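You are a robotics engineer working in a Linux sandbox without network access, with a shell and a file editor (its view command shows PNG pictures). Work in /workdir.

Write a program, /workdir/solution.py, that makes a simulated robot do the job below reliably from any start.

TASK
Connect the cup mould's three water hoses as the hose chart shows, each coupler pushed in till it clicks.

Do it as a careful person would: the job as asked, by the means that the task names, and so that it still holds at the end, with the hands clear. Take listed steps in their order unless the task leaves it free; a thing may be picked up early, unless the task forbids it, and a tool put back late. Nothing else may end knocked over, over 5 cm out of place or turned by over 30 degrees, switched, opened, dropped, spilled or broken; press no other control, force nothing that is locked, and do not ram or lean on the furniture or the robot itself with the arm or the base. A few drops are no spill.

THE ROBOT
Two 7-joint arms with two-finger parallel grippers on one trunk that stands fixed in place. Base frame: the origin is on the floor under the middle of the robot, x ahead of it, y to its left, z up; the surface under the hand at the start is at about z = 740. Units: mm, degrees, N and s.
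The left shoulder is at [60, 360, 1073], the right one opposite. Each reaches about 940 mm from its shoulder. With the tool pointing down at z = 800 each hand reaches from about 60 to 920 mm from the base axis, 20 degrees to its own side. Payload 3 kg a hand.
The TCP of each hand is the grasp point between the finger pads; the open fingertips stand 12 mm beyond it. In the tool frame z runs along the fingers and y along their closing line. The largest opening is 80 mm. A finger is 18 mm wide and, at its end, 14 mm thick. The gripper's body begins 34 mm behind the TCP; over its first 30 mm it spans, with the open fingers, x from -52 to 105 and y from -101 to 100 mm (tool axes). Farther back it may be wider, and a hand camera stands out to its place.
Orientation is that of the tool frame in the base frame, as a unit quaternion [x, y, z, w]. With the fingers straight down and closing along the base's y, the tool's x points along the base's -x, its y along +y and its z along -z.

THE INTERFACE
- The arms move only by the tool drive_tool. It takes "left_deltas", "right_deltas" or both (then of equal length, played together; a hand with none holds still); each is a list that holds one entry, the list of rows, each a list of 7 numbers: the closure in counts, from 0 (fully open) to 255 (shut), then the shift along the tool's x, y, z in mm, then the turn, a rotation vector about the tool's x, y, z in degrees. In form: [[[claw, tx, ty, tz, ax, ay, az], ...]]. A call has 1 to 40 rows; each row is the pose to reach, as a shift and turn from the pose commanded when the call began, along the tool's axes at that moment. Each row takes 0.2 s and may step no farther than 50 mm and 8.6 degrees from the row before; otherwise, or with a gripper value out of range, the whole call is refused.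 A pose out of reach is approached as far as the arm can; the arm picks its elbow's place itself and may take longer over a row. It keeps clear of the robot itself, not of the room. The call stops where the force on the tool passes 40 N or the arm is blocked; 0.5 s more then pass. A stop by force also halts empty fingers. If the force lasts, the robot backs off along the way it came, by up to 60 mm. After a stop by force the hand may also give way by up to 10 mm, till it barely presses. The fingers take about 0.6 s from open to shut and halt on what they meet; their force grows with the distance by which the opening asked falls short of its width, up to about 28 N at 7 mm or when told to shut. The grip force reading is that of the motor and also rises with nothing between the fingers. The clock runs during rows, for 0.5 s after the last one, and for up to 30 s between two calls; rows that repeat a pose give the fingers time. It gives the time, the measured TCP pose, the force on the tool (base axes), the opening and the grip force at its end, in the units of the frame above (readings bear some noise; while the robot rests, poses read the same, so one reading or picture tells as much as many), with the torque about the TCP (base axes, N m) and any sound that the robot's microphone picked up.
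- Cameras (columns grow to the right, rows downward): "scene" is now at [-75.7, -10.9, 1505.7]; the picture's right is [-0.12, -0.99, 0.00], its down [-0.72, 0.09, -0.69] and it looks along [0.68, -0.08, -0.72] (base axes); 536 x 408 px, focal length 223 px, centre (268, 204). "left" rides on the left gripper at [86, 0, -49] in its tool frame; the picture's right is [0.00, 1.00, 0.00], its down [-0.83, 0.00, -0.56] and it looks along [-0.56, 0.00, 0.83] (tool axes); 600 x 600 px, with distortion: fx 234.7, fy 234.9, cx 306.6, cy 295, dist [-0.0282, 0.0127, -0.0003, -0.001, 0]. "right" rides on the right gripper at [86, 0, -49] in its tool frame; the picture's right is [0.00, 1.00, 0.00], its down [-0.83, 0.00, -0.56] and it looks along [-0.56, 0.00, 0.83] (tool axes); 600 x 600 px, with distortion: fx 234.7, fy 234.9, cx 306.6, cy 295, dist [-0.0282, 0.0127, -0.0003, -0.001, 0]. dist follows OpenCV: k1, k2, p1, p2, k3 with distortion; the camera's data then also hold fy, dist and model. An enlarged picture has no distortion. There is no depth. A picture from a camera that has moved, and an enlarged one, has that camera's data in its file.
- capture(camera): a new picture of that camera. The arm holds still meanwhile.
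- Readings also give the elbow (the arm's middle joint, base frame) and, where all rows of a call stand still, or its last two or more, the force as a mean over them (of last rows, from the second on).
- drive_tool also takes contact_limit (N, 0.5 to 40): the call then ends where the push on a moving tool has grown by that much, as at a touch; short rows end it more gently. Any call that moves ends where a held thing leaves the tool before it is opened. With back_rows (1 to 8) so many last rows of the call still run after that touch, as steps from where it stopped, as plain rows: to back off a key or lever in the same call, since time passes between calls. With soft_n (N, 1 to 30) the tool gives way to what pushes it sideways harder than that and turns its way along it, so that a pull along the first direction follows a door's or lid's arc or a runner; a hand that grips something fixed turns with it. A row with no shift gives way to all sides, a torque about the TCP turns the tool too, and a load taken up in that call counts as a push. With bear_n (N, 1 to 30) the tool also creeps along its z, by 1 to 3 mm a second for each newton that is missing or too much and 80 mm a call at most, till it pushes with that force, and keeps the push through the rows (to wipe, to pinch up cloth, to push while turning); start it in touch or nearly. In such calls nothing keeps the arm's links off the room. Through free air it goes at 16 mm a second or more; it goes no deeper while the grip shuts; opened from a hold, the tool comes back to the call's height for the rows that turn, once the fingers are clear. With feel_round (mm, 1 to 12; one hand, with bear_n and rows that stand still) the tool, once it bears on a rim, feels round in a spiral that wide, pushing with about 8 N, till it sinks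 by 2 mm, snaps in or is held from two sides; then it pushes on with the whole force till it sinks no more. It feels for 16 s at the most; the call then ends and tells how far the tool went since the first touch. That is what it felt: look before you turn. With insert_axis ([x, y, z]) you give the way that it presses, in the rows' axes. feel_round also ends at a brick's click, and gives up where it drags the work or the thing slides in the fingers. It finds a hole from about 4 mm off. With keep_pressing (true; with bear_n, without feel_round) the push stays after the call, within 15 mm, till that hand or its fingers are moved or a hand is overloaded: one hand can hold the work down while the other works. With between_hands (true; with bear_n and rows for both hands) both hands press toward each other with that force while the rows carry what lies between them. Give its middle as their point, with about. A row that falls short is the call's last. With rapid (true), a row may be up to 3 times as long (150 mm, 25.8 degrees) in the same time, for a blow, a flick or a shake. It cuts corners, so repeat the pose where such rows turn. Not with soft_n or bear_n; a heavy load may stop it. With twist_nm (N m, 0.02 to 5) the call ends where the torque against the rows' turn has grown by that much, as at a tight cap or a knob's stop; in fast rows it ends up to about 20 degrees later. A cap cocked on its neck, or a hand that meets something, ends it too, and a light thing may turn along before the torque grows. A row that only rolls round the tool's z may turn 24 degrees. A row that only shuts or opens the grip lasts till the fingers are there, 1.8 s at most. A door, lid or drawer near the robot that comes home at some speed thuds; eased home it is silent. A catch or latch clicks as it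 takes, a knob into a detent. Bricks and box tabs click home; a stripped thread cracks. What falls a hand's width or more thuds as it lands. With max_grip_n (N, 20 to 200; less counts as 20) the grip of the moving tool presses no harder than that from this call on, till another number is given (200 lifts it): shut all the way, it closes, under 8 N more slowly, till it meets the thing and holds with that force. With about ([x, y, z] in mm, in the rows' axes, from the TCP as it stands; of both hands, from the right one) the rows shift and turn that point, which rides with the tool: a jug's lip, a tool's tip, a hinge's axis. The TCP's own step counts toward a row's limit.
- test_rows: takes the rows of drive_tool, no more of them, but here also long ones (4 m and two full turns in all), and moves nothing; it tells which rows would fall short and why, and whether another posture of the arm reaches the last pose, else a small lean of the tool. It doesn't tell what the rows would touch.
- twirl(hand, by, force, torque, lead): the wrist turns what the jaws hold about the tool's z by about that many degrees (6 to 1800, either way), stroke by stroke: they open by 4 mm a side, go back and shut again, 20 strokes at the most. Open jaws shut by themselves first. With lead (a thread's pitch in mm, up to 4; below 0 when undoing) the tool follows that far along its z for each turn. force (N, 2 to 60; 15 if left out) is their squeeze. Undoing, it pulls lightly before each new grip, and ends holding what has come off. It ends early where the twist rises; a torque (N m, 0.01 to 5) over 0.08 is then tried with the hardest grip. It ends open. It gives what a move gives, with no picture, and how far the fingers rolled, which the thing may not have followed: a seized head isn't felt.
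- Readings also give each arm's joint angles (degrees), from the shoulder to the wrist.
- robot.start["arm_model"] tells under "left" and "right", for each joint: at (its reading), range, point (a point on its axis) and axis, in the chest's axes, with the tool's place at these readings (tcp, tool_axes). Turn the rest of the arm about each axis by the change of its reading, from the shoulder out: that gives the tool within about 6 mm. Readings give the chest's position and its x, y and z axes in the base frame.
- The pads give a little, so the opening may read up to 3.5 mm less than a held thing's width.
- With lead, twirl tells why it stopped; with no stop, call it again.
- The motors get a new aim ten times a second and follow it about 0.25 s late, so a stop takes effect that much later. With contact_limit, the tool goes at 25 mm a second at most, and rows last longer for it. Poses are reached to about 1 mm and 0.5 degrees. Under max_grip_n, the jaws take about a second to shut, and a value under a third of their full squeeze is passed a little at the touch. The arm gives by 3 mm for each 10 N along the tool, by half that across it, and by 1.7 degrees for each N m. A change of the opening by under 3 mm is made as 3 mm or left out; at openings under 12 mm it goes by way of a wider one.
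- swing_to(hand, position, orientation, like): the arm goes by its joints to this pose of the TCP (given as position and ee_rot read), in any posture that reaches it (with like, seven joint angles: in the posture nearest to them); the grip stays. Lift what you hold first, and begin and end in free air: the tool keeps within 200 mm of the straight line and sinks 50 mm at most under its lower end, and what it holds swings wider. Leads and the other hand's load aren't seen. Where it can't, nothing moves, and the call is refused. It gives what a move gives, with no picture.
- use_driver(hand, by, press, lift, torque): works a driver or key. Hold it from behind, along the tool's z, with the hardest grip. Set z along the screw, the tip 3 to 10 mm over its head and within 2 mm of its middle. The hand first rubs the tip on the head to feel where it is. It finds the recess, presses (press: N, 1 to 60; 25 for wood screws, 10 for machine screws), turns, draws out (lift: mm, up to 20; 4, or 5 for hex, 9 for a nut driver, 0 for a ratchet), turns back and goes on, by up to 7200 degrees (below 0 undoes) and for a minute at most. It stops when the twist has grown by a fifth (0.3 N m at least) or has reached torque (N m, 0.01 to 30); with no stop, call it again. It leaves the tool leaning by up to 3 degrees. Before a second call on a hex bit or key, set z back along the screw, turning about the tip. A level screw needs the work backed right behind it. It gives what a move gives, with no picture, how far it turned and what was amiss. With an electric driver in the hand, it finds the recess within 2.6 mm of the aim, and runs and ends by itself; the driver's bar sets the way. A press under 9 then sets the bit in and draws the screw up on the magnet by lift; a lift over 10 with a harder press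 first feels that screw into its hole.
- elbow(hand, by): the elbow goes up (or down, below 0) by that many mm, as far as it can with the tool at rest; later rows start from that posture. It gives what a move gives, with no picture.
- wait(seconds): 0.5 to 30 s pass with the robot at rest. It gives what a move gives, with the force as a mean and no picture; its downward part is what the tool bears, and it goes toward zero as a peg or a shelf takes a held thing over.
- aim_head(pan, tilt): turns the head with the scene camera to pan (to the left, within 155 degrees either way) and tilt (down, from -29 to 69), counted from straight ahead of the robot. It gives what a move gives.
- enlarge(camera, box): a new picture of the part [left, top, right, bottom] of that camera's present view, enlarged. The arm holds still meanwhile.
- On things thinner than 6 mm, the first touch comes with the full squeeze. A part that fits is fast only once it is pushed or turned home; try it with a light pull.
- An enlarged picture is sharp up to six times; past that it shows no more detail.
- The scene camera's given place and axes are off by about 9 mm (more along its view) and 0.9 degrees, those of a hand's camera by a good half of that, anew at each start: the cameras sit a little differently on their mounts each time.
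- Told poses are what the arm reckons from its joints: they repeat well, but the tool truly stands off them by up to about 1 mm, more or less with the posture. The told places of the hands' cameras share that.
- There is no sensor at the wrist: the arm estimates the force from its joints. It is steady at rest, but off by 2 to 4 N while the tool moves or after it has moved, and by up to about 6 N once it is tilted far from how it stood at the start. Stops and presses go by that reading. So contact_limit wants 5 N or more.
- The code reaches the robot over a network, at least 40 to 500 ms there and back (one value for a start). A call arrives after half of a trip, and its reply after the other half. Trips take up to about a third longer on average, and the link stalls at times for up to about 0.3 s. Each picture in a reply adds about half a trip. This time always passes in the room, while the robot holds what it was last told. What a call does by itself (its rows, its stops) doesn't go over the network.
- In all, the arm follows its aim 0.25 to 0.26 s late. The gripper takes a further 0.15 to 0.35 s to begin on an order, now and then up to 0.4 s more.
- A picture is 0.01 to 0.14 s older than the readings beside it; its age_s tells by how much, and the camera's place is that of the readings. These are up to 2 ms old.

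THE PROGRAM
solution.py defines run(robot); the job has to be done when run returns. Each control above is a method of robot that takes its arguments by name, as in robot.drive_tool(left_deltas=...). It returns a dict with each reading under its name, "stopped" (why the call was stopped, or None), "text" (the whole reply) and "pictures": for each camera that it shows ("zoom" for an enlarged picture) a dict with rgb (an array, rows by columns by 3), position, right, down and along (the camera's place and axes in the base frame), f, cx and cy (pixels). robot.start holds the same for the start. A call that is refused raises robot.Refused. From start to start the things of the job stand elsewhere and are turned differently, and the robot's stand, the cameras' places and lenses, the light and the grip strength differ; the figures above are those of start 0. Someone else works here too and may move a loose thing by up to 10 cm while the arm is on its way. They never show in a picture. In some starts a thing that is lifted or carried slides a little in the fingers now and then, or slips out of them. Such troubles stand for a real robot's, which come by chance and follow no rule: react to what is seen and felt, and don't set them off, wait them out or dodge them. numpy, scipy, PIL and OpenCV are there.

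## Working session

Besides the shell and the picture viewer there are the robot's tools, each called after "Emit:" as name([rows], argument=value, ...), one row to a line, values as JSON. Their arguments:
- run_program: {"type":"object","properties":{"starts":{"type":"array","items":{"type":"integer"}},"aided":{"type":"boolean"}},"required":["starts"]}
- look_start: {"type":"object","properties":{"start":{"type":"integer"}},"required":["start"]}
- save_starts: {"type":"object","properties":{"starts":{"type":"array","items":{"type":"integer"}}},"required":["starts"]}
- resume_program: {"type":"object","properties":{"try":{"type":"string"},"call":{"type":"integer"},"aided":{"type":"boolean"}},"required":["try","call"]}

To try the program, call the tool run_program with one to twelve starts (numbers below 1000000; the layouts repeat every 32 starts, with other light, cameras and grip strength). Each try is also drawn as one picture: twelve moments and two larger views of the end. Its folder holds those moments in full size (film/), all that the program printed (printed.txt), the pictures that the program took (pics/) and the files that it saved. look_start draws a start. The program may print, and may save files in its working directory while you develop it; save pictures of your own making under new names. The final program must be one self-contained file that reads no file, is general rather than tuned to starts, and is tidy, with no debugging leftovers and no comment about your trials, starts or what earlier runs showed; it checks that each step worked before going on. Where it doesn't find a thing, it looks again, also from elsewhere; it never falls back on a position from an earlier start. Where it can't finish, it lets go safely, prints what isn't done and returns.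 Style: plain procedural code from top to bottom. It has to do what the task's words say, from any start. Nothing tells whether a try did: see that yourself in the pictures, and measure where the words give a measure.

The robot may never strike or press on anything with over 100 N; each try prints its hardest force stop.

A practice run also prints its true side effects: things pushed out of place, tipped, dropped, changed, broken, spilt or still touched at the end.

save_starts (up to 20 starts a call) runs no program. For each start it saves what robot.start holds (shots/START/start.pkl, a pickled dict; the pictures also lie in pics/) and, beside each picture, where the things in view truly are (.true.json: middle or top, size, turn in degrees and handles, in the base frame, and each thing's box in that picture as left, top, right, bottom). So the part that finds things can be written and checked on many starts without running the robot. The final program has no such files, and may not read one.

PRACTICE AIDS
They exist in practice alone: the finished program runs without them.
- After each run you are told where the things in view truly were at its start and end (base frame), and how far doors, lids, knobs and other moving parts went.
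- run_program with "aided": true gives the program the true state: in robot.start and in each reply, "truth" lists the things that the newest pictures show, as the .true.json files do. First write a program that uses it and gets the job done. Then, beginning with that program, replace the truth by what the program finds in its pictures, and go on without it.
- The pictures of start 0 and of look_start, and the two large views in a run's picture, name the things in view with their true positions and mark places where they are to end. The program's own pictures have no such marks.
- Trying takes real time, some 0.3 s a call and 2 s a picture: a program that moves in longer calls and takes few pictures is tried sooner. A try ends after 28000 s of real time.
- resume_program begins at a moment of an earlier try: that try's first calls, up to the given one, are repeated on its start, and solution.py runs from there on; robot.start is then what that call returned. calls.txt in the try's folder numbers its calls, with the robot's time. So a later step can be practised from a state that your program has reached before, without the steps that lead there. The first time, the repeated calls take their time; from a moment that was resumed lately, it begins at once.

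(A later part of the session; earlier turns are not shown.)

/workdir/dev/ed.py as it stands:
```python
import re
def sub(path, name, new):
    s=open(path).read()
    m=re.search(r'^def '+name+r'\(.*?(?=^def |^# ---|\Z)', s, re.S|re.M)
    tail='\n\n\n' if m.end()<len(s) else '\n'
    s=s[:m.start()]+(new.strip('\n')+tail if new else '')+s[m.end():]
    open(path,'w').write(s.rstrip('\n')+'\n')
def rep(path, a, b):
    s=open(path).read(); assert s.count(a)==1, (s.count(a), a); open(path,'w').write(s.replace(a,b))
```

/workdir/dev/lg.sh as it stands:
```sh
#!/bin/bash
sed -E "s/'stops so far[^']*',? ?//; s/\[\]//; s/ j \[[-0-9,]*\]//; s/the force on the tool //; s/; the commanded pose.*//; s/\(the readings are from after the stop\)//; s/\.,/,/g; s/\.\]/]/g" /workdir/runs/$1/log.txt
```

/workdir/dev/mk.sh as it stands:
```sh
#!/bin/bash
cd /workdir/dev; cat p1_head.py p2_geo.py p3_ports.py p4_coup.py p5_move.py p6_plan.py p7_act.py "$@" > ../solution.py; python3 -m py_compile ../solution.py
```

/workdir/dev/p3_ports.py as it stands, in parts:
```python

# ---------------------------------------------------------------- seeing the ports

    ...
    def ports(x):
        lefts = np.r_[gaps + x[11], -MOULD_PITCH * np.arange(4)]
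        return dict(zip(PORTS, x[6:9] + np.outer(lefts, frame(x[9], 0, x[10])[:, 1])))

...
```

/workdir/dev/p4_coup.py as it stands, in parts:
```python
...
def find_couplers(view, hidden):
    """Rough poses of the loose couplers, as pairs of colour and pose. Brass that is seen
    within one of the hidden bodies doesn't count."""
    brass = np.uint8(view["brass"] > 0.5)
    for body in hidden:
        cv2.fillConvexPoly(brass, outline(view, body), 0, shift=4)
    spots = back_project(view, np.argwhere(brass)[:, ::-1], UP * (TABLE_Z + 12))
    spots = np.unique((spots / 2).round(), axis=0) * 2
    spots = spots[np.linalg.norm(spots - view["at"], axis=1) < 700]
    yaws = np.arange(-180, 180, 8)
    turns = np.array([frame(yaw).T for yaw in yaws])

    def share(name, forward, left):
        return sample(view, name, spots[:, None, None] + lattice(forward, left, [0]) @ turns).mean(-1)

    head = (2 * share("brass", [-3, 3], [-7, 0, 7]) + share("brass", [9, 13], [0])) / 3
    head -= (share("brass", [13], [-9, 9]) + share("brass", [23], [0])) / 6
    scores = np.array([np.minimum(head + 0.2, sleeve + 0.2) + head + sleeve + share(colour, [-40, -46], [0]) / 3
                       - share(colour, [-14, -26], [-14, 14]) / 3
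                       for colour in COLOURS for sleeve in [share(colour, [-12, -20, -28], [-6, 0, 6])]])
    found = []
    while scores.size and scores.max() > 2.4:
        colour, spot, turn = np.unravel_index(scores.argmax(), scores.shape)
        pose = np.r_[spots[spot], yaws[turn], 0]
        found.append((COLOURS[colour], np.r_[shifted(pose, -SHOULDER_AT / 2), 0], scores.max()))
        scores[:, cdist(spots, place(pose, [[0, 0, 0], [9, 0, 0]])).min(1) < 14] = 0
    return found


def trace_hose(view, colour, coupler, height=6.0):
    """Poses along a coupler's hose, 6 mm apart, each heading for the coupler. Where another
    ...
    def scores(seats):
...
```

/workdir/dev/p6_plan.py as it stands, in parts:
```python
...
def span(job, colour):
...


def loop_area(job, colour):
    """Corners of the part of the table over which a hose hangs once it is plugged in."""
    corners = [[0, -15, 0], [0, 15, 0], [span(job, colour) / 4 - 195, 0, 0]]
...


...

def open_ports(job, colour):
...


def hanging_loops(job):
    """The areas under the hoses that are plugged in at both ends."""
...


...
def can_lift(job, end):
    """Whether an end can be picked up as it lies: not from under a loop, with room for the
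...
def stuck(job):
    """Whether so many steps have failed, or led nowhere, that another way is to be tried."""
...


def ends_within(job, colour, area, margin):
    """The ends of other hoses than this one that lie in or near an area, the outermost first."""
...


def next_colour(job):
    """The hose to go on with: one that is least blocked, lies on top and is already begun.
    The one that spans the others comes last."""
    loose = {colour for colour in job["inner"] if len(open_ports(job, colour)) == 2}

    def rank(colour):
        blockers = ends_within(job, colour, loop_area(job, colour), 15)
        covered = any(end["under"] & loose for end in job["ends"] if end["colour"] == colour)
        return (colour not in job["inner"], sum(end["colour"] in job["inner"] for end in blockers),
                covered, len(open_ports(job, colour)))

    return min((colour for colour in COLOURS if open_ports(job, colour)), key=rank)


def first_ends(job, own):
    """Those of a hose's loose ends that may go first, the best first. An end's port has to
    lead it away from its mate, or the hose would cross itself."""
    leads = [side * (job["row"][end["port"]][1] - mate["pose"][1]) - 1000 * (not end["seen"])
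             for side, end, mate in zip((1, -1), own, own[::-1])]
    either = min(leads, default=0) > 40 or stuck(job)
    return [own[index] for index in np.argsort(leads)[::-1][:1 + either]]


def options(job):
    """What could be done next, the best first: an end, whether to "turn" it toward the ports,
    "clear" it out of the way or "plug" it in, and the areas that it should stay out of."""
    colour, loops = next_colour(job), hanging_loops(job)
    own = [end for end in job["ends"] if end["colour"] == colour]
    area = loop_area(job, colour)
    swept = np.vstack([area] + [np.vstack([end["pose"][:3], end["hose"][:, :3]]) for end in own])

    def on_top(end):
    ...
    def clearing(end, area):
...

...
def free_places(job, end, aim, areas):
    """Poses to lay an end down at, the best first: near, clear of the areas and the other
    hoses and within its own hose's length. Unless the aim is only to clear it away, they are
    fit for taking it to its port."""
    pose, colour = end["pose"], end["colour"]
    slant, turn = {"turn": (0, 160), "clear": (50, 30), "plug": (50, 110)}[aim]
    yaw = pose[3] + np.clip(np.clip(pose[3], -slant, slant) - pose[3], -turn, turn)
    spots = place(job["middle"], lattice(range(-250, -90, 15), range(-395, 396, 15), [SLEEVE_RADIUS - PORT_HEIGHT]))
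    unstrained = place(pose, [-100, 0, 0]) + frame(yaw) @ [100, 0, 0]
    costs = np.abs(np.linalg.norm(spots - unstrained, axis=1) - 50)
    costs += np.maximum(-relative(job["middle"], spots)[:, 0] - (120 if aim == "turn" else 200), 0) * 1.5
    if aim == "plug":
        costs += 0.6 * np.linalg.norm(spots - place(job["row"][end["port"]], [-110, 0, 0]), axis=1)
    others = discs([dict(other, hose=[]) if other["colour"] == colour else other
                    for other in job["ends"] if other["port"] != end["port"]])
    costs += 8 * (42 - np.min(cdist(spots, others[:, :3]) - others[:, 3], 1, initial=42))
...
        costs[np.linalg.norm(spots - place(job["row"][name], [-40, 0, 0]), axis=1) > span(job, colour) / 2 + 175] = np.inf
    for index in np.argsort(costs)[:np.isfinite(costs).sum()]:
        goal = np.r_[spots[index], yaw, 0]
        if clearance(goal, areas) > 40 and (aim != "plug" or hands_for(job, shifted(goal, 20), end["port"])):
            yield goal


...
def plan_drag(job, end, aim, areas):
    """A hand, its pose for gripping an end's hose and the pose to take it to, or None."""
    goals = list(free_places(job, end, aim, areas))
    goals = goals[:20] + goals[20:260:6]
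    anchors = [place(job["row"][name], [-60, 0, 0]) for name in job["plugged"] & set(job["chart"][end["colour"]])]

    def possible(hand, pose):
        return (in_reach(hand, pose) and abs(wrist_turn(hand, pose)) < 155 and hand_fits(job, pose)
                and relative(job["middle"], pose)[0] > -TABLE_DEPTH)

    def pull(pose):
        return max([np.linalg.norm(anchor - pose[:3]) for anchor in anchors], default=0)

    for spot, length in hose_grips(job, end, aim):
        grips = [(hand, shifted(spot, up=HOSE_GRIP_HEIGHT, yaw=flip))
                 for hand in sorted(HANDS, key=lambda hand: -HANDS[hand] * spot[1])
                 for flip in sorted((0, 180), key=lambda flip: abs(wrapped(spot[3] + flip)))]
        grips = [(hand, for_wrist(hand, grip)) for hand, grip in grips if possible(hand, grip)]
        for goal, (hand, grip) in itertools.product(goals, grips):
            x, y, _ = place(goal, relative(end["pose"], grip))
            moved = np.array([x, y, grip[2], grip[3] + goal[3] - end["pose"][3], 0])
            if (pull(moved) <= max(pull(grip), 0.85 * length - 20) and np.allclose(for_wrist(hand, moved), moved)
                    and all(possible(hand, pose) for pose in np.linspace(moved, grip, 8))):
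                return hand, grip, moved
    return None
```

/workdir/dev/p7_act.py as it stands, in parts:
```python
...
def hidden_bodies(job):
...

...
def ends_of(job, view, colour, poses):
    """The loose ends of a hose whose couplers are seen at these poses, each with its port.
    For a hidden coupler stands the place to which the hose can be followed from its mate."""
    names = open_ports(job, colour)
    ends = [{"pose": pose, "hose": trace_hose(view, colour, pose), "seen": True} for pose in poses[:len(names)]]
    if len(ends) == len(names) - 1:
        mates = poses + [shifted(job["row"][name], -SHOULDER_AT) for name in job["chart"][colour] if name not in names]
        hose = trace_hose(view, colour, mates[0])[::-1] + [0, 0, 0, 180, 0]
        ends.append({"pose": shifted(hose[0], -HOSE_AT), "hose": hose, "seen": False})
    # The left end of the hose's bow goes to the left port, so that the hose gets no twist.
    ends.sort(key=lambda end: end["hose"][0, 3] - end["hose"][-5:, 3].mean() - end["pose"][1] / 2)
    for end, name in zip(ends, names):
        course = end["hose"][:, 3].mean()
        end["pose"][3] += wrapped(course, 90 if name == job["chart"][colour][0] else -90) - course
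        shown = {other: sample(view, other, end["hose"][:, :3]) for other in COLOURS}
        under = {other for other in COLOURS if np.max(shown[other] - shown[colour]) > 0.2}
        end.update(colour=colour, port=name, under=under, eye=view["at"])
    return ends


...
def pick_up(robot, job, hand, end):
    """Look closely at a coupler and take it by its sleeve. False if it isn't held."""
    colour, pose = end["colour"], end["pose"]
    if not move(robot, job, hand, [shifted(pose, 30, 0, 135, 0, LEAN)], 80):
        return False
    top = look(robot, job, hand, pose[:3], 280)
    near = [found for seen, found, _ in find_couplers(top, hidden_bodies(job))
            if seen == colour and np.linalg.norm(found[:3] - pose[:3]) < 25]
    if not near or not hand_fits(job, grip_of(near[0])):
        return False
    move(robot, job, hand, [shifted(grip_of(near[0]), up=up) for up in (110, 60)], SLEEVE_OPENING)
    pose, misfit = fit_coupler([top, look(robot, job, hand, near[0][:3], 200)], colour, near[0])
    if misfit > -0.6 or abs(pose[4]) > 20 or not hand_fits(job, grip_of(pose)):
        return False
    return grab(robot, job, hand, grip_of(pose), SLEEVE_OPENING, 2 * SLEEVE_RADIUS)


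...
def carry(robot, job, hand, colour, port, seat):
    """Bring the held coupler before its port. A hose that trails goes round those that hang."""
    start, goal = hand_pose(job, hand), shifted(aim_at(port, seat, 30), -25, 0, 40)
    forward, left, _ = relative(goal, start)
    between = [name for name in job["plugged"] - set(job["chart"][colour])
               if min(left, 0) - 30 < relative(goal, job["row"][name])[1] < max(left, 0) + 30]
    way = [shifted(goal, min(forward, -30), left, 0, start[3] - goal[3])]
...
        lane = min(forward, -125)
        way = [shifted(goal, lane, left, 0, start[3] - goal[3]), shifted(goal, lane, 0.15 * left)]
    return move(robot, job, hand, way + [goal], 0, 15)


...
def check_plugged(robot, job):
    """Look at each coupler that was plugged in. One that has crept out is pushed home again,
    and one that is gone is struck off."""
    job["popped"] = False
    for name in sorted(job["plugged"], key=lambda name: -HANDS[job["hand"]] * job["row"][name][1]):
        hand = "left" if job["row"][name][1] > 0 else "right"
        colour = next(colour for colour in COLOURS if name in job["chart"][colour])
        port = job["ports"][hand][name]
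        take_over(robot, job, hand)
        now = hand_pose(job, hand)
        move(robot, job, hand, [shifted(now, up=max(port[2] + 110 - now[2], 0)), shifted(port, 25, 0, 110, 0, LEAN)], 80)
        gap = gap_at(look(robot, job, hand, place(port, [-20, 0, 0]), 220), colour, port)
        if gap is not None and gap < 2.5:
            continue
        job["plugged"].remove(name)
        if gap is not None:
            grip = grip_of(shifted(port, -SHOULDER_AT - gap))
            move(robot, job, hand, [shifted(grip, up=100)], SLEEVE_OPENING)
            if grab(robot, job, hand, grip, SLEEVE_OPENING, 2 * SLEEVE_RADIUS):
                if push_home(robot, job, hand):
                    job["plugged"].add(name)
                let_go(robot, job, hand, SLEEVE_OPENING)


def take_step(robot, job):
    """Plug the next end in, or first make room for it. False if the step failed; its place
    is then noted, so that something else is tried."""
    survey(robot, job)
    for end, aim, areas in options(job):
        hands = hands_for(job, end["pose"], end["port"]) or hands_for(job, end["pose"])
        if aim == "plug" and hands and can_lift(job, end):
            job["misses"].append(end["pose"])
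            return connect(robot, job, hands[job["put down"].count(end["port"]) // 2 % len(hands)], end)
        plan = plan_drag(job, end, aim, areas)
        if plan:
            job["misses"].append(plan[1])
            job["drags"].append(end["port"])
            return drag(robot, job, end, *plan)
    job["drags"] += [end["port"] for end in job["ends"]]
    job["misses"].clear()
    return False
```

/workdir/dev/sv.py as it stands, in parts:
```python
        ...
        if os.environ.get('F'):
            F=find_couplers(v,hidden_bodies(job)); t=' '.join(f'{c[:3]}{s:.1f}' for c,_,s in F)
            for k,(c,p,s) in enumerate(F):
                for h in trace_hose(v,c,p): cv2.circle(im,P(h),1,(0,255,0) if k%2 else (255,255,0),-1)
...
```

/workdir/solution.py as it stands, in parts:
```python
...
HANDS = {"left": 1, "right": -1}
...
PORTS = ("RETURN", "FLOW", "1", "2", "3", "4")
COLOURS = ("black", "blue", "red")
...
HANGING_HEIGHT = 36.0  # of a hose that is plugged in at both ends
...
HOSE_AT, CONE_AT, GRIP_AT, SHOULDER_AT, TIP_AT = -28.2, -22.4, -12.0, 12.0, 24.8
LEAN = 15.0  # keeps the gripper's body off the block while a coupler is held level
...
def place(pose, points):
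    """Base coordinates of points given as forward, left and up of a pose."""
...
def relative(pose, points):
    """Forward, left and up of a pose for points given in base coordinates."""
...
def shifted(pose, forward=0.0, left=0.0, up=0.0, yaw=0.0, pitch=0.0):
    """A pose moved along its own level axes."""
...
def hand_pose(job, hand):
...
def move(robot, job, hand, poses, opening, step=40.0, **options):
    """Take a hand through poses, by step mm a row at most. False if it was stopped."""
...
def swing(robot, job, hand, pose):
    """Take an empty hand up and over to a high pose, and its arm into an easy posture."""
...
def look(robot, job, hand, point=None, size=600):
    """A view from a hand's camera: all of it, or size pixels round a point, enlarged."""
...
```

Emit:
run_program(starts=[0,16,18,20,23,27,28,15], aided=true)

```text
start 0: the program ran to its end; ended at 475 s after 253 calls; force stops 0; side effects: none; picture: runs/018_start0/film.png
truly, at the start (base frame, mm): blue hose middle [484.0, 64.0, 746.0]; blue coupler middle [604.0, 106.0, 749.0], turned -7.0 degrees; blue coupler middle [589.0, -9.0, 750.0], turned 176.0 degrees; black hose middle [595.0, 18.0, 745.0]; black coupler middle [710.0, 69.0, 749.0], turned -2.0 degrees; black coupler middle [706.0, -41.0, 749.0], turned -1.0 degrees; red hose middle [544.0, -162.0, 745.0]; red coupler middle [697.0, -145.0, 749.0], turned -22.0 degrees; red coupler middle [619.0, -296.0, 749.0], turned -41.0 degrees; steel dowel middle [640.0, -605.0, 768.0], turned -90.0 degrees; steel dowel middle [696.0, -605.0, 768.0], turned -90.0 degrees; finger pad middle [558.0, -616.0, 755.0], turned -90.0 degrees; dowel block middle [668.0, -605.0, 751.0], turned -90.0 degrees
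truly, at the end (base frame, mm): blue hose middle [656.0, 64.0, 772.0]; blue coupler middle [764.0, 148.0, 790.0], turned -79.0 degrees; blue coupler middle [764.0, -20.0, 790.0], turned -84.0 degrees; black hose middle [653.0, -140.0, 774.0]; black coupler middle [764.0, -80.0, 790.0], turned -87.0 degrees; black coupler middle [765.0, -200.0, 790.0], turned -78.0 degrees; red hose middle [667.0, 36.0, 781.0]; red coupler middle [764.0, 212.0, 790.0], turned -86.0 degrees; red coupler middle [764.0, -139.0, 790.0], turned -83.0 degrees; steel dowel middle [640.0, -605.0, 768.0], turned -90.0 degrees; steel dowel middle [696.0, -605.0, 768.0], turned -90.0 degrees; dowel block middle [668.0, -605.0, 751.0], turned -90.0 degrees; finger pad middle [558.0, -616.0, 755.0], turned -90.0 degrees; gripper finger middle [558.0, -728.0, 780.0], turned 90.0 degrees; riser block middle [598.0, 770.0, 762.0], turned -90.0 degrees; riser block middle [598.0, 845.0, 762.0], turned -90.0 degrees
All three hoses are connected.

start 16: the program ran to its end; ended at 424 s after 245 calls; force stops 0; side effects: none; picture: runs/018_start16/film.png
truly, at the start (base frame, mm): blue hose middle [501.0, 199.0, 747.0]; blue coupler middle [634.0, 215.0, 749.0], turned -25.0 degrees; blue coupler middle [566.0, 81.0, 750.0], turned 168.0 degrees; black hose middle [554.0, 78.0, 745.0]; black coupler middle [677.0, 105.0, 749.0], turned -16.0 degrees; black coupler middle [652.0, -2.0, 749.0], turned -11.0 degrees; red hose middle [521.0, -197.0, 745.0]; red coupler middle [640.0, -101.0, 749.0], turned 10.0 degrees; red coupler middle [656.0, -270.0, 749.0], turned -9.0 degrees; hose chart middle [942.0, -27.0, 873.0], turned -90.0 degrees; steel dowel middle [646.0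, -605.0, 768.0], turned -90.0 degrees; steel dowel middle [590.0, -605.0, 768.0], turned -90.0 degrees; dowel block middle [618.0, -605.0, 751.0], turned -90.0 degrees
truly, at the end (base frame, mm): blue hose middle [606.0, 65.0, 773.0]; blue coupler middle [714.0, 148.0, 790.0], turned -88.0 degrees; blue coupler middle [714.0, -19.0, 790.0], turned -82.0 degrees; black hose middle [603.0, -140.0, 773.0]; black coupler middle [714.0, -80.0, 790.0], turned -87.0 degrees; black coupler middle [714.0, -200.0, 790.0], turned -80.0 degrees; red hose middle [617.0, 36.0, 781.0]; red coupler middle [714.0, 212.0, 790.0], turned -87.0 degrees; red coupler middle [714.0, -139.0, 790.0], turned 75.0 degrees; steel dowel middle [646.0, -605.0, 768.0], turned -90.0 degrees; steel dowel middle [590.0, -605.0, 768.0], turned -90.0 degrees; dowel block middle [618.0, -605.0, 751.0], turned -90.0 degrees; finger pad middle [508.0, -616.0, 755.0], turned -90.0 degrees; gripper finger middle [508.0, -728.0, 780.0], turned 90.0 degrees; riser block middle [548.0, 770.0, 762.0], turned -90.0 degrees; locating ring middle [703.0, 817.0, 745.0], turned -90.0 degrees
All three hoses are connected.

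start 18: the program ran to its end; ended at 423 s after 219 calls; force stops 0; side effects: none; picture: runs/018_start18/film.png
truly, at the start (base frame, mm): blue hose middle [461.0, 148.0, 748.0]; blue coupler middle [579.0, 186.0, 749.0], turned -34.0 degrees; blue coupler middle [569.0, 81.0, 750.0], turned -150.0 degrees; black hose middle [531.0, 57.0, 745.0]; black coupler middle [649.0, 97.0, 749.0], turned -9.0 degrees; black coupler middle [637.0, -13.0, 749.0], turned -7.0 degrees; red hose middle [478.0, -142.0, 745.0]; red coupler middle [607.0, -59.0, 749.0], turned 4.0 degrees; red coupler middle [604.0, -229.0, 749.0], turned -15.0 degrees
truly, at the end (base frame, mm): blue hose middle [606.0, 114.0, 773.0]; blue coupler middle [714.0, 198.0, 790.0], turned -88.0 degrees; blue coupler middle [714.0, 30.0, 790.0], turned -87.0 degrees; black hose middle [603.0, -91.0, 774.0]; black coupler middle [714.0, -30.0, 790.0], turned -88.0 degrees; black coupler middle [714.0, -150.0, 790.0], turned -89.0 degrees; red hose middle [617.0, 85.0, 781.0]; red coupler middle [714.0, 261.0, 790.0], turned -86.0 degrees; red coupler middle [714.0, -90.0, 790.0], turned 86.0 degrees; steel dowel middle [646.0, -555.0, 768.0], turned -90.0 degrees; steel dowel middle [590.0, -555.0, 768.0], turned -90.0 degrees; dowel block middle [618.0, -555.0, 751.0], turned -90.0 degrees; finger pad middle [508.0, -566.0, 755.0], turned -90.0 degrees; gripper finger middle [508.0, -679.0, 780.0], turned 90.0 degrees; riser block middle [548.0, 820.0, 762.0], turned -90.0 degrees; gripper finger middle [508.0, -861.0, 780.0], turned -90.0 degrees
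All three hoses are connected.

start 20: the program ran to its end; ended at 422 s after 261 calls; force stops 0; side effects: none; picture: runs/018_start20/film.png
truly, at the start (base frame, mm): blue hose middle [532.0, -60.0, 751.0]; blue coupler middle [628.0, 9.0, 750.0], turned -170.0 degrees; blue coupler middle [654.0, -65.0, 750.0], turned -158.0 degrees; black hose middle [557.0, -48.0, 745.0]; black coupler middle [680.0, -40.0, 749.0], turned -24.0 degrees; black coupler middle [641.0, -144.0, 749.0], turned -24.0 degrees; red hose middle [513.0, -373.0, 745.0]; red coupler middle [624.0, -266.0, 749.0], turned 15.0 degrees; red coupler middle [654.0, -434.0, 749.0], turned -4.0 degrees
truly, at the end (base frame, mm): blue hose middle [606.0, -36.0, 773.0]; blue coupler middle [714.0, 48.0, 790.0], turned -87.0 degrees; blue coupler middle [714.0, -120.0, 790.0], turned -74.0 degrees; black hose middle [603.0, -240.0, 774.0]; black coupler middle [714.0, -180.0, 790.0], turned -83.0 degrees; black coupler middle [714.0, -300.0, 790.0], turned -82.0 degrees; red hose middle [617.0, -64.0, 781.0]; red coupler middle [714.0, 111.0, 790.0], turned -74.0 degrees; red coupler middle [714.0, -240.0, 790.0], turned 87.0 degrees; riser block middle [548.0, 670.0, 762.0], turned -90.0 degrees; steel dowel middle [646.0, -705.0, 768.0], turned -90.0 degrees; steel dowel middle [590.0, -705.0, 768.0], turned -90.0 degrees; dowel block middle [618.0, -705.0, 751.0], turned -90.0 degrees; locating ring middle [703.0, 717.0, 745.0], turned -90.0 degrees; finger pad middle [508.0, -716.0, 755.0], turned -90.0 degrees; riser block middle [548.0, 745.0, 762.0], turned -90.0 degrees
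All three hoses are connected.

start 23: the program ran to its end; ended at 371 s after 219 calls; force stops 0; side effects: none; picture: runs/018_start23/film.png
truly, at the start (base frame, mm): blue hose middle [466.0, 126.0, 747.0]; blue coupler middle [560.0, 201.0, 749.0], turned -31.0 degrees; blue coupler middle [585.0, 123.0, 750.0], turned -122.0 degrees; black hose middle [570.0, 86.0, 745.0]; black coupler middle [680.0, 145.0, 749.0], turned 3.0 degrees; black coupler middle [685.0, 35.0, 749.0], turned 1.0 degrees; red hose middle [553.0, -59.0, 745.0]; red coupler middle [705.0, -20.0, 749.0], turned -12.0 degrees; red coupler middle [645.0, -176.0, 749.0], turned -18.0 degrees; steel dowel middle [640.0, -505.0, 768.0], turned -90.0 degrees; finger pad middle [558.0, -516.0, 755.0], turned -90.0 degrees; steel dowel middle [696.0, -505.0, 768.0], turned -90.0 degrees; dowel block middle [668.0, -505.0, 751.0], turned -90.0 degrees
truly, at the end (base frame, mm): blue hose middle [656.0, 164.0, 773.0]; blue coupler middle [764.0, 248.0, 790.0], turned -86.0 degrees; blue coupler middle [764.0, 80.0, 790.0], turned 76.0 degrees; black hose middle [653.0, -40.0, 774.0]; black coupler middle [764.0, 20.0, 790.0], turned -82.0 degrees; black coupler middle [764.0, -100.0, 790.0], turned -80.0 degrees; red hose middle [667.0, 136.0, 781.0]; red coupler middle [764.0, 312.0, 790.0], turned -56.0 degrees; red coupler middle [764.0, -39.0, 790.0], turned -90.0 degrees; steel dowel middle [640.0, -505.0, 768.0], turned -90.0 degrees; steel dowel middle [696.0, -505.0, 768.0], turned -90.0 degrees; dowel block middle [668.0, -505.0, 751.0], turned -90.0 degrees; finger pad middle [558.0, -516.0, 755.0], turned -90.0 degrees; gripper finger middle [558.0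, -628.0, 780.0], turned 90.0 degrees; gripper finger middle [558.0, -811.0, 780.0], turned -90.0 degrees; riser block middle [598.0, 870.0, 762.0], turned -90.0 degrees
All three hoses are connected.

start 27: the program ran to its end; ended at 474 s after 257 calls; force stops 0; side effects: none; picture: runs/018_start27/film.png
truly, at the start (base frame, mm): blue hose middle [459.0, -9.0, 747.0]; blue coupler middle [565.0, 61.0, 749.0], turned -36.0 degrees; blue coupler middle [578.0, -77.0, 750.0], turned -149.0 degrees; black hose middle [565.0, -77.0, 745.0]; black coupler middle [670.0, -10.0, 749.0], turned 2.0 degrees; black coupler middle [684.0, -119.0, 749.0], turned 9.0 degrees; red hose middle [521.0, -264.0, 745.0]; red coupler middle [638.0, -164.0, 749.0], turned 11.0 degrees; red coupler middle [658.0, -333.0, 749.0], turned -5.0 degrees; hose chart middle [940.0, -95.0, 873.0], turned -89.0 degrees; steel dowel middle [590.0, -655.0, 768.0], turned -90.0 degrees; finger pad middle [508.0, -666.0, 755.0], turned -90.0 degrees
truly, at the end (base frame, mm): blue hose middle [606.0, 14.0, 773.0]; blue coupler middle [714.0, 98.0, 790.0], turned -86.0 degrees; blue coupler middle [714.0, -70.0, 790.0], turned -86.0 degrees; black hose middle [603.0, -190.0, 774.0]; black coupler middle [715.0, -130.0, 790.0], turned -87.0 degrees; black coupler middle [715.0, -250.0, 790.0], turned -87.0 degrees; red hose middle [617.0, -15.0, 781.0]; red coupler middle [714.0, 162.0, 790.0], turned -87.0 degrees; red coupler middle [714.0, -189.0, 790.0], turned -88.0 degrees; steel dowel middle [646.0, -655.0, 768.0], turned -90.0 degrees; steel dowel middle [590.0, -655.0, 768.0], turned -90.0 degrees; dowel block middle [618.0, -655.0, 751.0], turned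 -90.0 degrees; finger pad middle [508.0, -666.0, 755.0], turned -90.0 degrees; riser block middle [548.0, 720.0, 762.0], turned -90.0 degrees; locating ring middle [703.0, 767.0, 745.0], turned -90.0 degrees; riser block middle [548.0, 795.0, 762.0], turned -90.0 degrees
All three hoses are connected.

start 28: the program ran to its end; ended at 449 s after 257 calls; force stops 0; side effects: none; picture: runs/018_start28/film.png
truly, at the start (base frame, mm): blue hose middle [488.0, 68.0, 748.0]; blue coupler middle [601.0, 117.0, 749.0], turned -31.0 degrees; blue coupler middle [602.0, 17.0, 750.0], turned -160.0 degrees; black hose middle [548.0, 0.0, 745.0]; black coupler middle [672.0, 18.0, 749.0], turned -18.0 degrees; black coupler middle [638.0, -87.0, 749.0], turned -17.0 degrees; red hose middle [482.0, -232.0, 745.0]; red coupler middle [632.0, -199.0, 749.0], turned -16.0 degrees; red coupler middle [571.0, -357.0, 749.0], turned -35.0 degrees
truly, at the end (base frame, mm): blue hose middle [606.0, -36.0, 773.0]; blue coupler middle [714.0, 48.0, 790.0], turned -87.0 degrees; blue coupler middle [714.0, -120.0, 790.0], turned -83.0 degrees; black hose middle [603.0, -240.0, 774.0]; black coupler middle [715.0, -180.0, 790.0], turned -86.0 degrees; black coupler middle [715.0, -300.0, 790.0], turned -85.0 degrees; red hose middle [617.0, -64.0, 781.0]; red coupler middle [714.0, 112.0, 790.0], turned -87.0 degrees; red coupler middle [714.0, -239.0, 790.0], turned -81.0 degrees; riser block middle [548.0, 670.0, 762.0], turned -90.0 degrees; steel dowel middle [646.0, -705.0, 768.0], turned -90.0 degrees; steel dowel middle [590.0, -705.0, 768.0], turned -90.0 degrees; dowel block middle [618.0, -705.0, 751.0], turned -90.0 degrees; locating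 ring middle [703.0, 717.0, 745.0], turned -90.0 degrees; finger pad middle [508.0, -716.0, 755.0], turned -90.0 degrees; riser block middle [548.0, 745.0, 762.0], turned -90.0 degrees
All three hoses are connected.

start 15: the program ran to its end; ended at 420 s after 218 calls; force stops 0; side effects: none; picture: runs/018_start15/film.png
truly, at the start (base frame, mm): blue hose middle [450.0, 88.0, 745.0]; blue coupler middle [540.0, 175.0, 749.0], turned 19.0 degrees; blue coupler middle [574.0, 71.0, 749.0], turned 16.0 degrees; black hose middle [518.0, -184.0, 745.0]; black coupler middle [630.0, -128.0, 749.0], turned 0.0 degrees; black coupler middle [632.0, -238.0, 749.0], turned 2.0 degrees; red hose middle [490.0, -245.0, 747.0]; red coupler middle [629.0, -177.0, 749.0], turned 56.0 degrees; red coupler middle [606.0, -346.0, 749.0], turned 31.0 degrees
truly, at the end (base frame, mm): blue hose middle [606.0, 14.0, 772.0]; blue coupler middle [714.0, 98.0, 790.0], turned -84.0 degrees; blue coupler middle [714.0, -70.0, 790.0], turned -84.0 degrees; black hose middle [603.0, -190.0, 773.0]; black coupler middle [714.0, -130.0, 790.0], turned -86.0 degrees; black coupler middle [714.0, -250.0, 790.0], turned -74.0 degrees; red hose middle [617.0, -15.0, 781.0]; red coupler middle [714.0, 161.0, 790.0], turned -78.0 degrees; red coupler middle [714.0, -189.0, 790.0], turned -88.0 degrees; steel dowel middle [646.0, -655.0, 768.0], turned -90.0 degrees; steel dowel middle [590.0, -655.0, 768.0], turned -90.0 degrees; dowel block middle [618.0, -655.0, 751.0], turned -90.0 degrees; finger pad middle [508.0, -666.0, 755.0], turned -90.0 degrees; riser block middle [548.0, 720.0, 762.0], turned -90.0 degrees; locating ring middle [703.0, 767.0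, 745.0], turned -90.0 degrees; riser block middle [548.0, 795.0, 762.0], turned -90.0 degrees
All three hoses are connected.
```

```bash
cd /workdir/dev; python3 sm.py 018
```

```text
== 0 | 32 clear:F | 49 clear:1 | 64 clear:R | 81 r:4 ok | 101 r:2 ok | 121 l:1 ok | 143 l:F ok | 163 plug:R | 180 plug:R | 195 l:R ok | 218 r:3 ok | CHECK DONE 253
== 15 | 32 clear:3 | 47 clear:R | 62 r:4 ok | 82 r:2 ok | 102 r:1 ok | 122 l:F ok | 144 r:R | 161 l:R ok | 183 r:3 ok | CHECK DONE 218
== 16 | 32 clear:F | 49 clear:1 | 64 clear:R | 81 r:4 ok | 101 r:2 ok | 121 l:1 ok | 143 l:F again ok | 167 r:R | 183 l:R again ok | 210 r:3 ok | CHECK DONE 245
== 18 | 32 clear:F | 49 clear:1 | 64 clear:R | 81 r:4 ok | 101 r:2 ok | 121 l:1 ok | 143 l:F ok | 163 l:R ok | 184 r:3 ok | CHECK DONE 219
== 20 | 32 clear:F !drag | 44 clear:F !drag | 58 clear:F | 75 clear:1 | 90 clear:R | 105 r:4 ok | 125 r:2 ok | 145 r:1 ok | 165 l:F ok | 187 r:R | 204 l:R ok | 226 r:3 ok | CHECK DONE 261
== 23 | 32 clear:F | 49 clear:1 | 64 clear:R | 81 r:4 ok | 101 l:2 ok | 123 l:1 ok | 143 l:F ok | 163 l:R ok | 184 r:3 ok | CHECK DONE 219
== 27 | 32 clear:F | 49 clear:1 | 66 clear:R | 81 r:4 !pick_up | 86 plug:4 | 101 r:4 ok | 121 r:2 ok | 141 r:1 ok | 161 l:F ok | 183 r:R | 199 l:R ok | 222 r:3 ok | CHECK DONE 257
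== 28 | 32 clear:F | 49 clear:1 | 64 clear:1 | 79 clear:R | 96 r:4 ok | 116 r:2 ok | 136 r:1 ok | 156 l:F ok | 178 plug:R | 195 l:R again ok | 222 r:3 ok | CHECK DONE 257
```

```bash
cd /workdir/dev; python3 - <<'E'
from ed import *
sub('p6_plan.py','open_ports','''def swept_area(job, colour):
    """Points that span the part of the table which a hose crosses on its way to its ports."""
    lying = [np.vstack([end["pose"][:3], end["hose"][:, :3]]) for end in loose_ends(job, colour)]
    return np.vstack([loop_area(job, colour), *lying])


def open_ports(job, colour):
    return [name for name in job["chart"][colour] if name not in job["plugged"]]


def filled_ports(job, colour):
    return [name for name in job["chart"][colour] if name in job["plugged"]]


def loose_ends(job, colour):
    return [end for end in job["ends"] if end["colour"] == colour]


def hoses_on(job, colour):
    """The colours of the hoses that lie on this one."""
    return set().union(*[end["under"] for end in loose_ends(job, colour)])
''')
sub('p6_plan.py','next_colour','''def next_colour(job):
    """The hose to go on with: one that is least blocked, lies on top and is already begun.
    The one that spans the others comes last."""
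    def rank(colour):
        blockers = ends_within(job, colour, loop_area(job, colour), 15)
        covered = any(not filled_ports(job, other) for other in hoses_on(job, colour) & job["inner"])
        return (colour not in job["inner"], sum(end["colour"] in job["inner"] for end in blockers),
                covered, len(open_ports(job, colour)))

    return min((colour for colour in COLOURS if open_ports(job, colour)), key=rank)
''')
rep('p6_plan.py','def first_ends(job, own):','def first_ends(job, colour):')
rep('p6_plan.py','''    leads = [side * (job''','''    own = loose_ends(job, colour)
    leads = [side * (job''')
sub('p6_plan.py','options','''def clearing(job, end, area):
    """The step that draws an end out of an area, but not to where another hose is to hang."""
    loops = [loop_area(job, other) for other in job["inner"] - {end["colour"]}]
    return end, "clear", [area, *loops, *hanging_loops(job)]


def preparations(job, colour):
    """The steps due before a hose is plugged in: hoses that point away are turned round, and
    ends in its way are cleared off. One that lies under it stays, as it would carry it along;
    for one that lies on it, the mate makes room first."""
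    area, swept, above = loop_area(job, colour), swept_area(job, colour), hoses_on(job, colour)
    steps = [(end, "turn", hanging_loops(job)) for end, mate in itertools.permutations(job["ends"], 2)
             if end["colour"] == mate["colour"] and end["seen"] and mate["seen"]
             and abs(end["pose"][3] + mate["pose"][3]) / 2 > 90]
    in_the_way = [end for end in ends_within(job, colour, swept, 15) if end["colour"] in above]
    in_the_way += ends_within(job, colour, area, 15)
    in_the_way = {end["port"]: end for end in in_the_way if filled_ports(job, colour) or colour not in end["under"]}
    wider = np.vstack([swept + [0, 90, 0], swept - [0, 90, 0]])
    for mate, end in itertools.combinations(ends_within(job, colour, wider, 5), 2):
        if mate["colour"] == end["colour"] and end["colour"] in above and end["port"] in in_the_way:
            steps.append(clearing(job, mate, wider))
    steps += [clearing(job, end, each) for end in in_the_way.values() for each in (swept, area)]
    return [step for step in steps if job["drags"].count(step[0]["port"]) < 4 and not stuck(job)]


def next_steps(job):
    """What could be done next, the best first. A step is an end, whether to "turn" it toward the
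    ports, "clear" it out of the way or "plug" it in, and the areas that it should stay out of."""
    colour = next_colour(job)

    def effort(step):
        end, aim, _ = step
        drags = job["drags"].count(end["port"])
        if aim == "plug":
            return -1 if can_lift(job, end) else drags + 0.5
        return drags + (0 if end["colour"] in hoses_on(job, colour) else 2)

    swept = swept_area(job, colour)
    steps = [(end, "plug", hanging_loops(job)) for end in first_ends(job, colour)]
    steps += [clearing(job, end, swept) for end in ends_within(job, colour, swept, 150 if stuck(job) else 30)[::-1]]
    return preparations(job, colour) + sorted(steps, key=effort)
''')
rep('p7_act.py','in options(job):','in next_steps(job):')
rep('p6_plan.py','''    for name in job["plugged"] & set(job["chart"][colour]):
        costs[np.linalg.norm(spots - place(job["row"][name], [-40, 0, 0]), axis=1) > span(job, colour) / 2 + 175] = np.inf
''','''    for name in filled_ports(job, colour):
        stretch = np.linalg.norm(spots - place(job["row"][name], [-40, 0, 0]), axis=1)
        costs[stretch > span(job, colour) / 2 + 175] = np.inf
''')
rep('p6_plan.py','for name in job["plugged"] & set(job["chart"][end["colour"]])]','for name in filled_ports(job, end["colour"])]')
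rep('p7_act.py','for name in job["chart"][colour] if name not in names]','for name in filled_ports(job, colour)]')
rep('p7_act.py','if between and not job["plugged"] & set(job["chart"][colour]):','if between and not filled_ports(job, colour):')
sub('p7_act.py','survey','''def hanging_hoses(job, view):
    """Poses along the hoses that hang from the ports."""
    traces = [np.zeros((0, 5))]
    for colour in COLOURS:
        for name in filled_ports(job, colour):
            hose = trace_hose(view, colour, shifted(job["row"][name], -SHOULDER_AT), HANGING_HEIGHT)
            traces.append(hose[:15 if open_ports(job, colour) else 50])
    return np.vstack(traces)


def survey(robot, job):
    """Note the loose ends and the hanging hoses as seen from above; from other sides too,
    till all couplers show."""
    hand, most = job["hand"], -1
    for back, left, up in ((190, 30, 250), (220, 220, 200), (250, -110, 200), (80, 120, 250)):
        swing(robot, job, hand, shifted(job["middle"], -back, left * HANDS[hand], up, 0, -15))
        view = look(robot, job, hand)
        found = [(colour, pose) for colour, pose in find_couplers(view, hidden_bodies(job))
                 if np.all(np.abs(relative(job["middle"], pose)[:2] + [80, 0]) < [300, 480])]
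        ends = [end for colour in COLOURS
                for end in ends_of(job, view, colour, [pose for seen, pose in found if seen == colour])]
        if most < 0:
            job["hanging"] = hanging_hoses(job, view)
        if sum(end["seen"] for end in ends) > most:
            job["ends"], most = ends, sum(end["seen"] for end in ends)
        if most + len(job["plugged"]) == len(PORTS):
            return
''')
rep('p7_act.py','for seen, found, _ in find_couplers','for seen, found in find_couplers')
rep('p4_coup.py',', 0], scores.max()))',', 0]))')
rep('p3_ports.py','seeing the ports','seeing the ports and the chart')
s=open('t7.py').read().replace('options(job)','next_steps(job)'); open('t7.py','w').write(s)
s=open('sv.py').read().replace("t=' '.join(f'{c[:3]}{s:.1f}' for c,_,s in F)","t=''").replace('(c,p,s) in','(c,p) in'); open('sv.py','w').write(s)
E
T=1 python3 t7.py $(python3 first.py); ./mk.sh main.py; awk 'length>120{print FILENAME": "FNR": "length}' ../solution.py; python3 -m pyflakes ../solution.py; wc -l ../solution.py; ./mk.sh main.py wrap.py
```

```text
0 clear FLOW left | 1 clear RETURN right | 2 clear RETURN right | 3 clear RETURN right | 4 clear RETURN right | 5 clear RETURN right | 6 plug 4 ['right'] | 7 clear RETURN right | 8 clear RETURN left | 9 clear RETURN right | 11 clear RETURN right | 12 plug 4 ['right'] | 13 clear RETURN right | 14 clear RETURN right | 15 clear 3 right | 16 clear FLOW left | 17 clear RETURN right | 18 clear FLOW left | 19 clear RETURN right | 20 clear FLOW right | 21 clear RETURN right | 22 turn 2 right | 23 clear FLOW left | 24 clear RETURN right | 25 clear RETURN right | 26 clear RETURN right | 27 clear FLOW left | 28 clear FLOW left | 29 clear RETURN right | 30 clear 3 right | 31 clear RETURN right | ../solution.py: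 1078: 121
1158 ../solution.py
python3.13: No module named pyflakes
```

```bash
cd /workdir/dev; sed -n 1078p ../solution.py; python3 - <<'E'
from ed import *
rep('p7_act.py','''        now = hand_pose(job, hand)
        move(robot, job, hand, [shifted(now, up=max(port[2] + 110 - now[2], 0)), shifted(port, 25, 0, 110, 0, LEAN)], 80)
''','''        now, above = hand_pose(job, hand), shifted(port, 25, 0, 110, 0, LEAN)
        move(robot, job, hand, [shifted(now, up=max(above[2] - now[2], 0)), above], 80)
''')
E
./mk.sh main.py wrap.py
```

```text
        move(robot, job, hand, [shifted(now, up=max(port[2] + 110 - now[2], 0)), shifted(port, 25, 0, 110, 0, LEAN)], 80)
```

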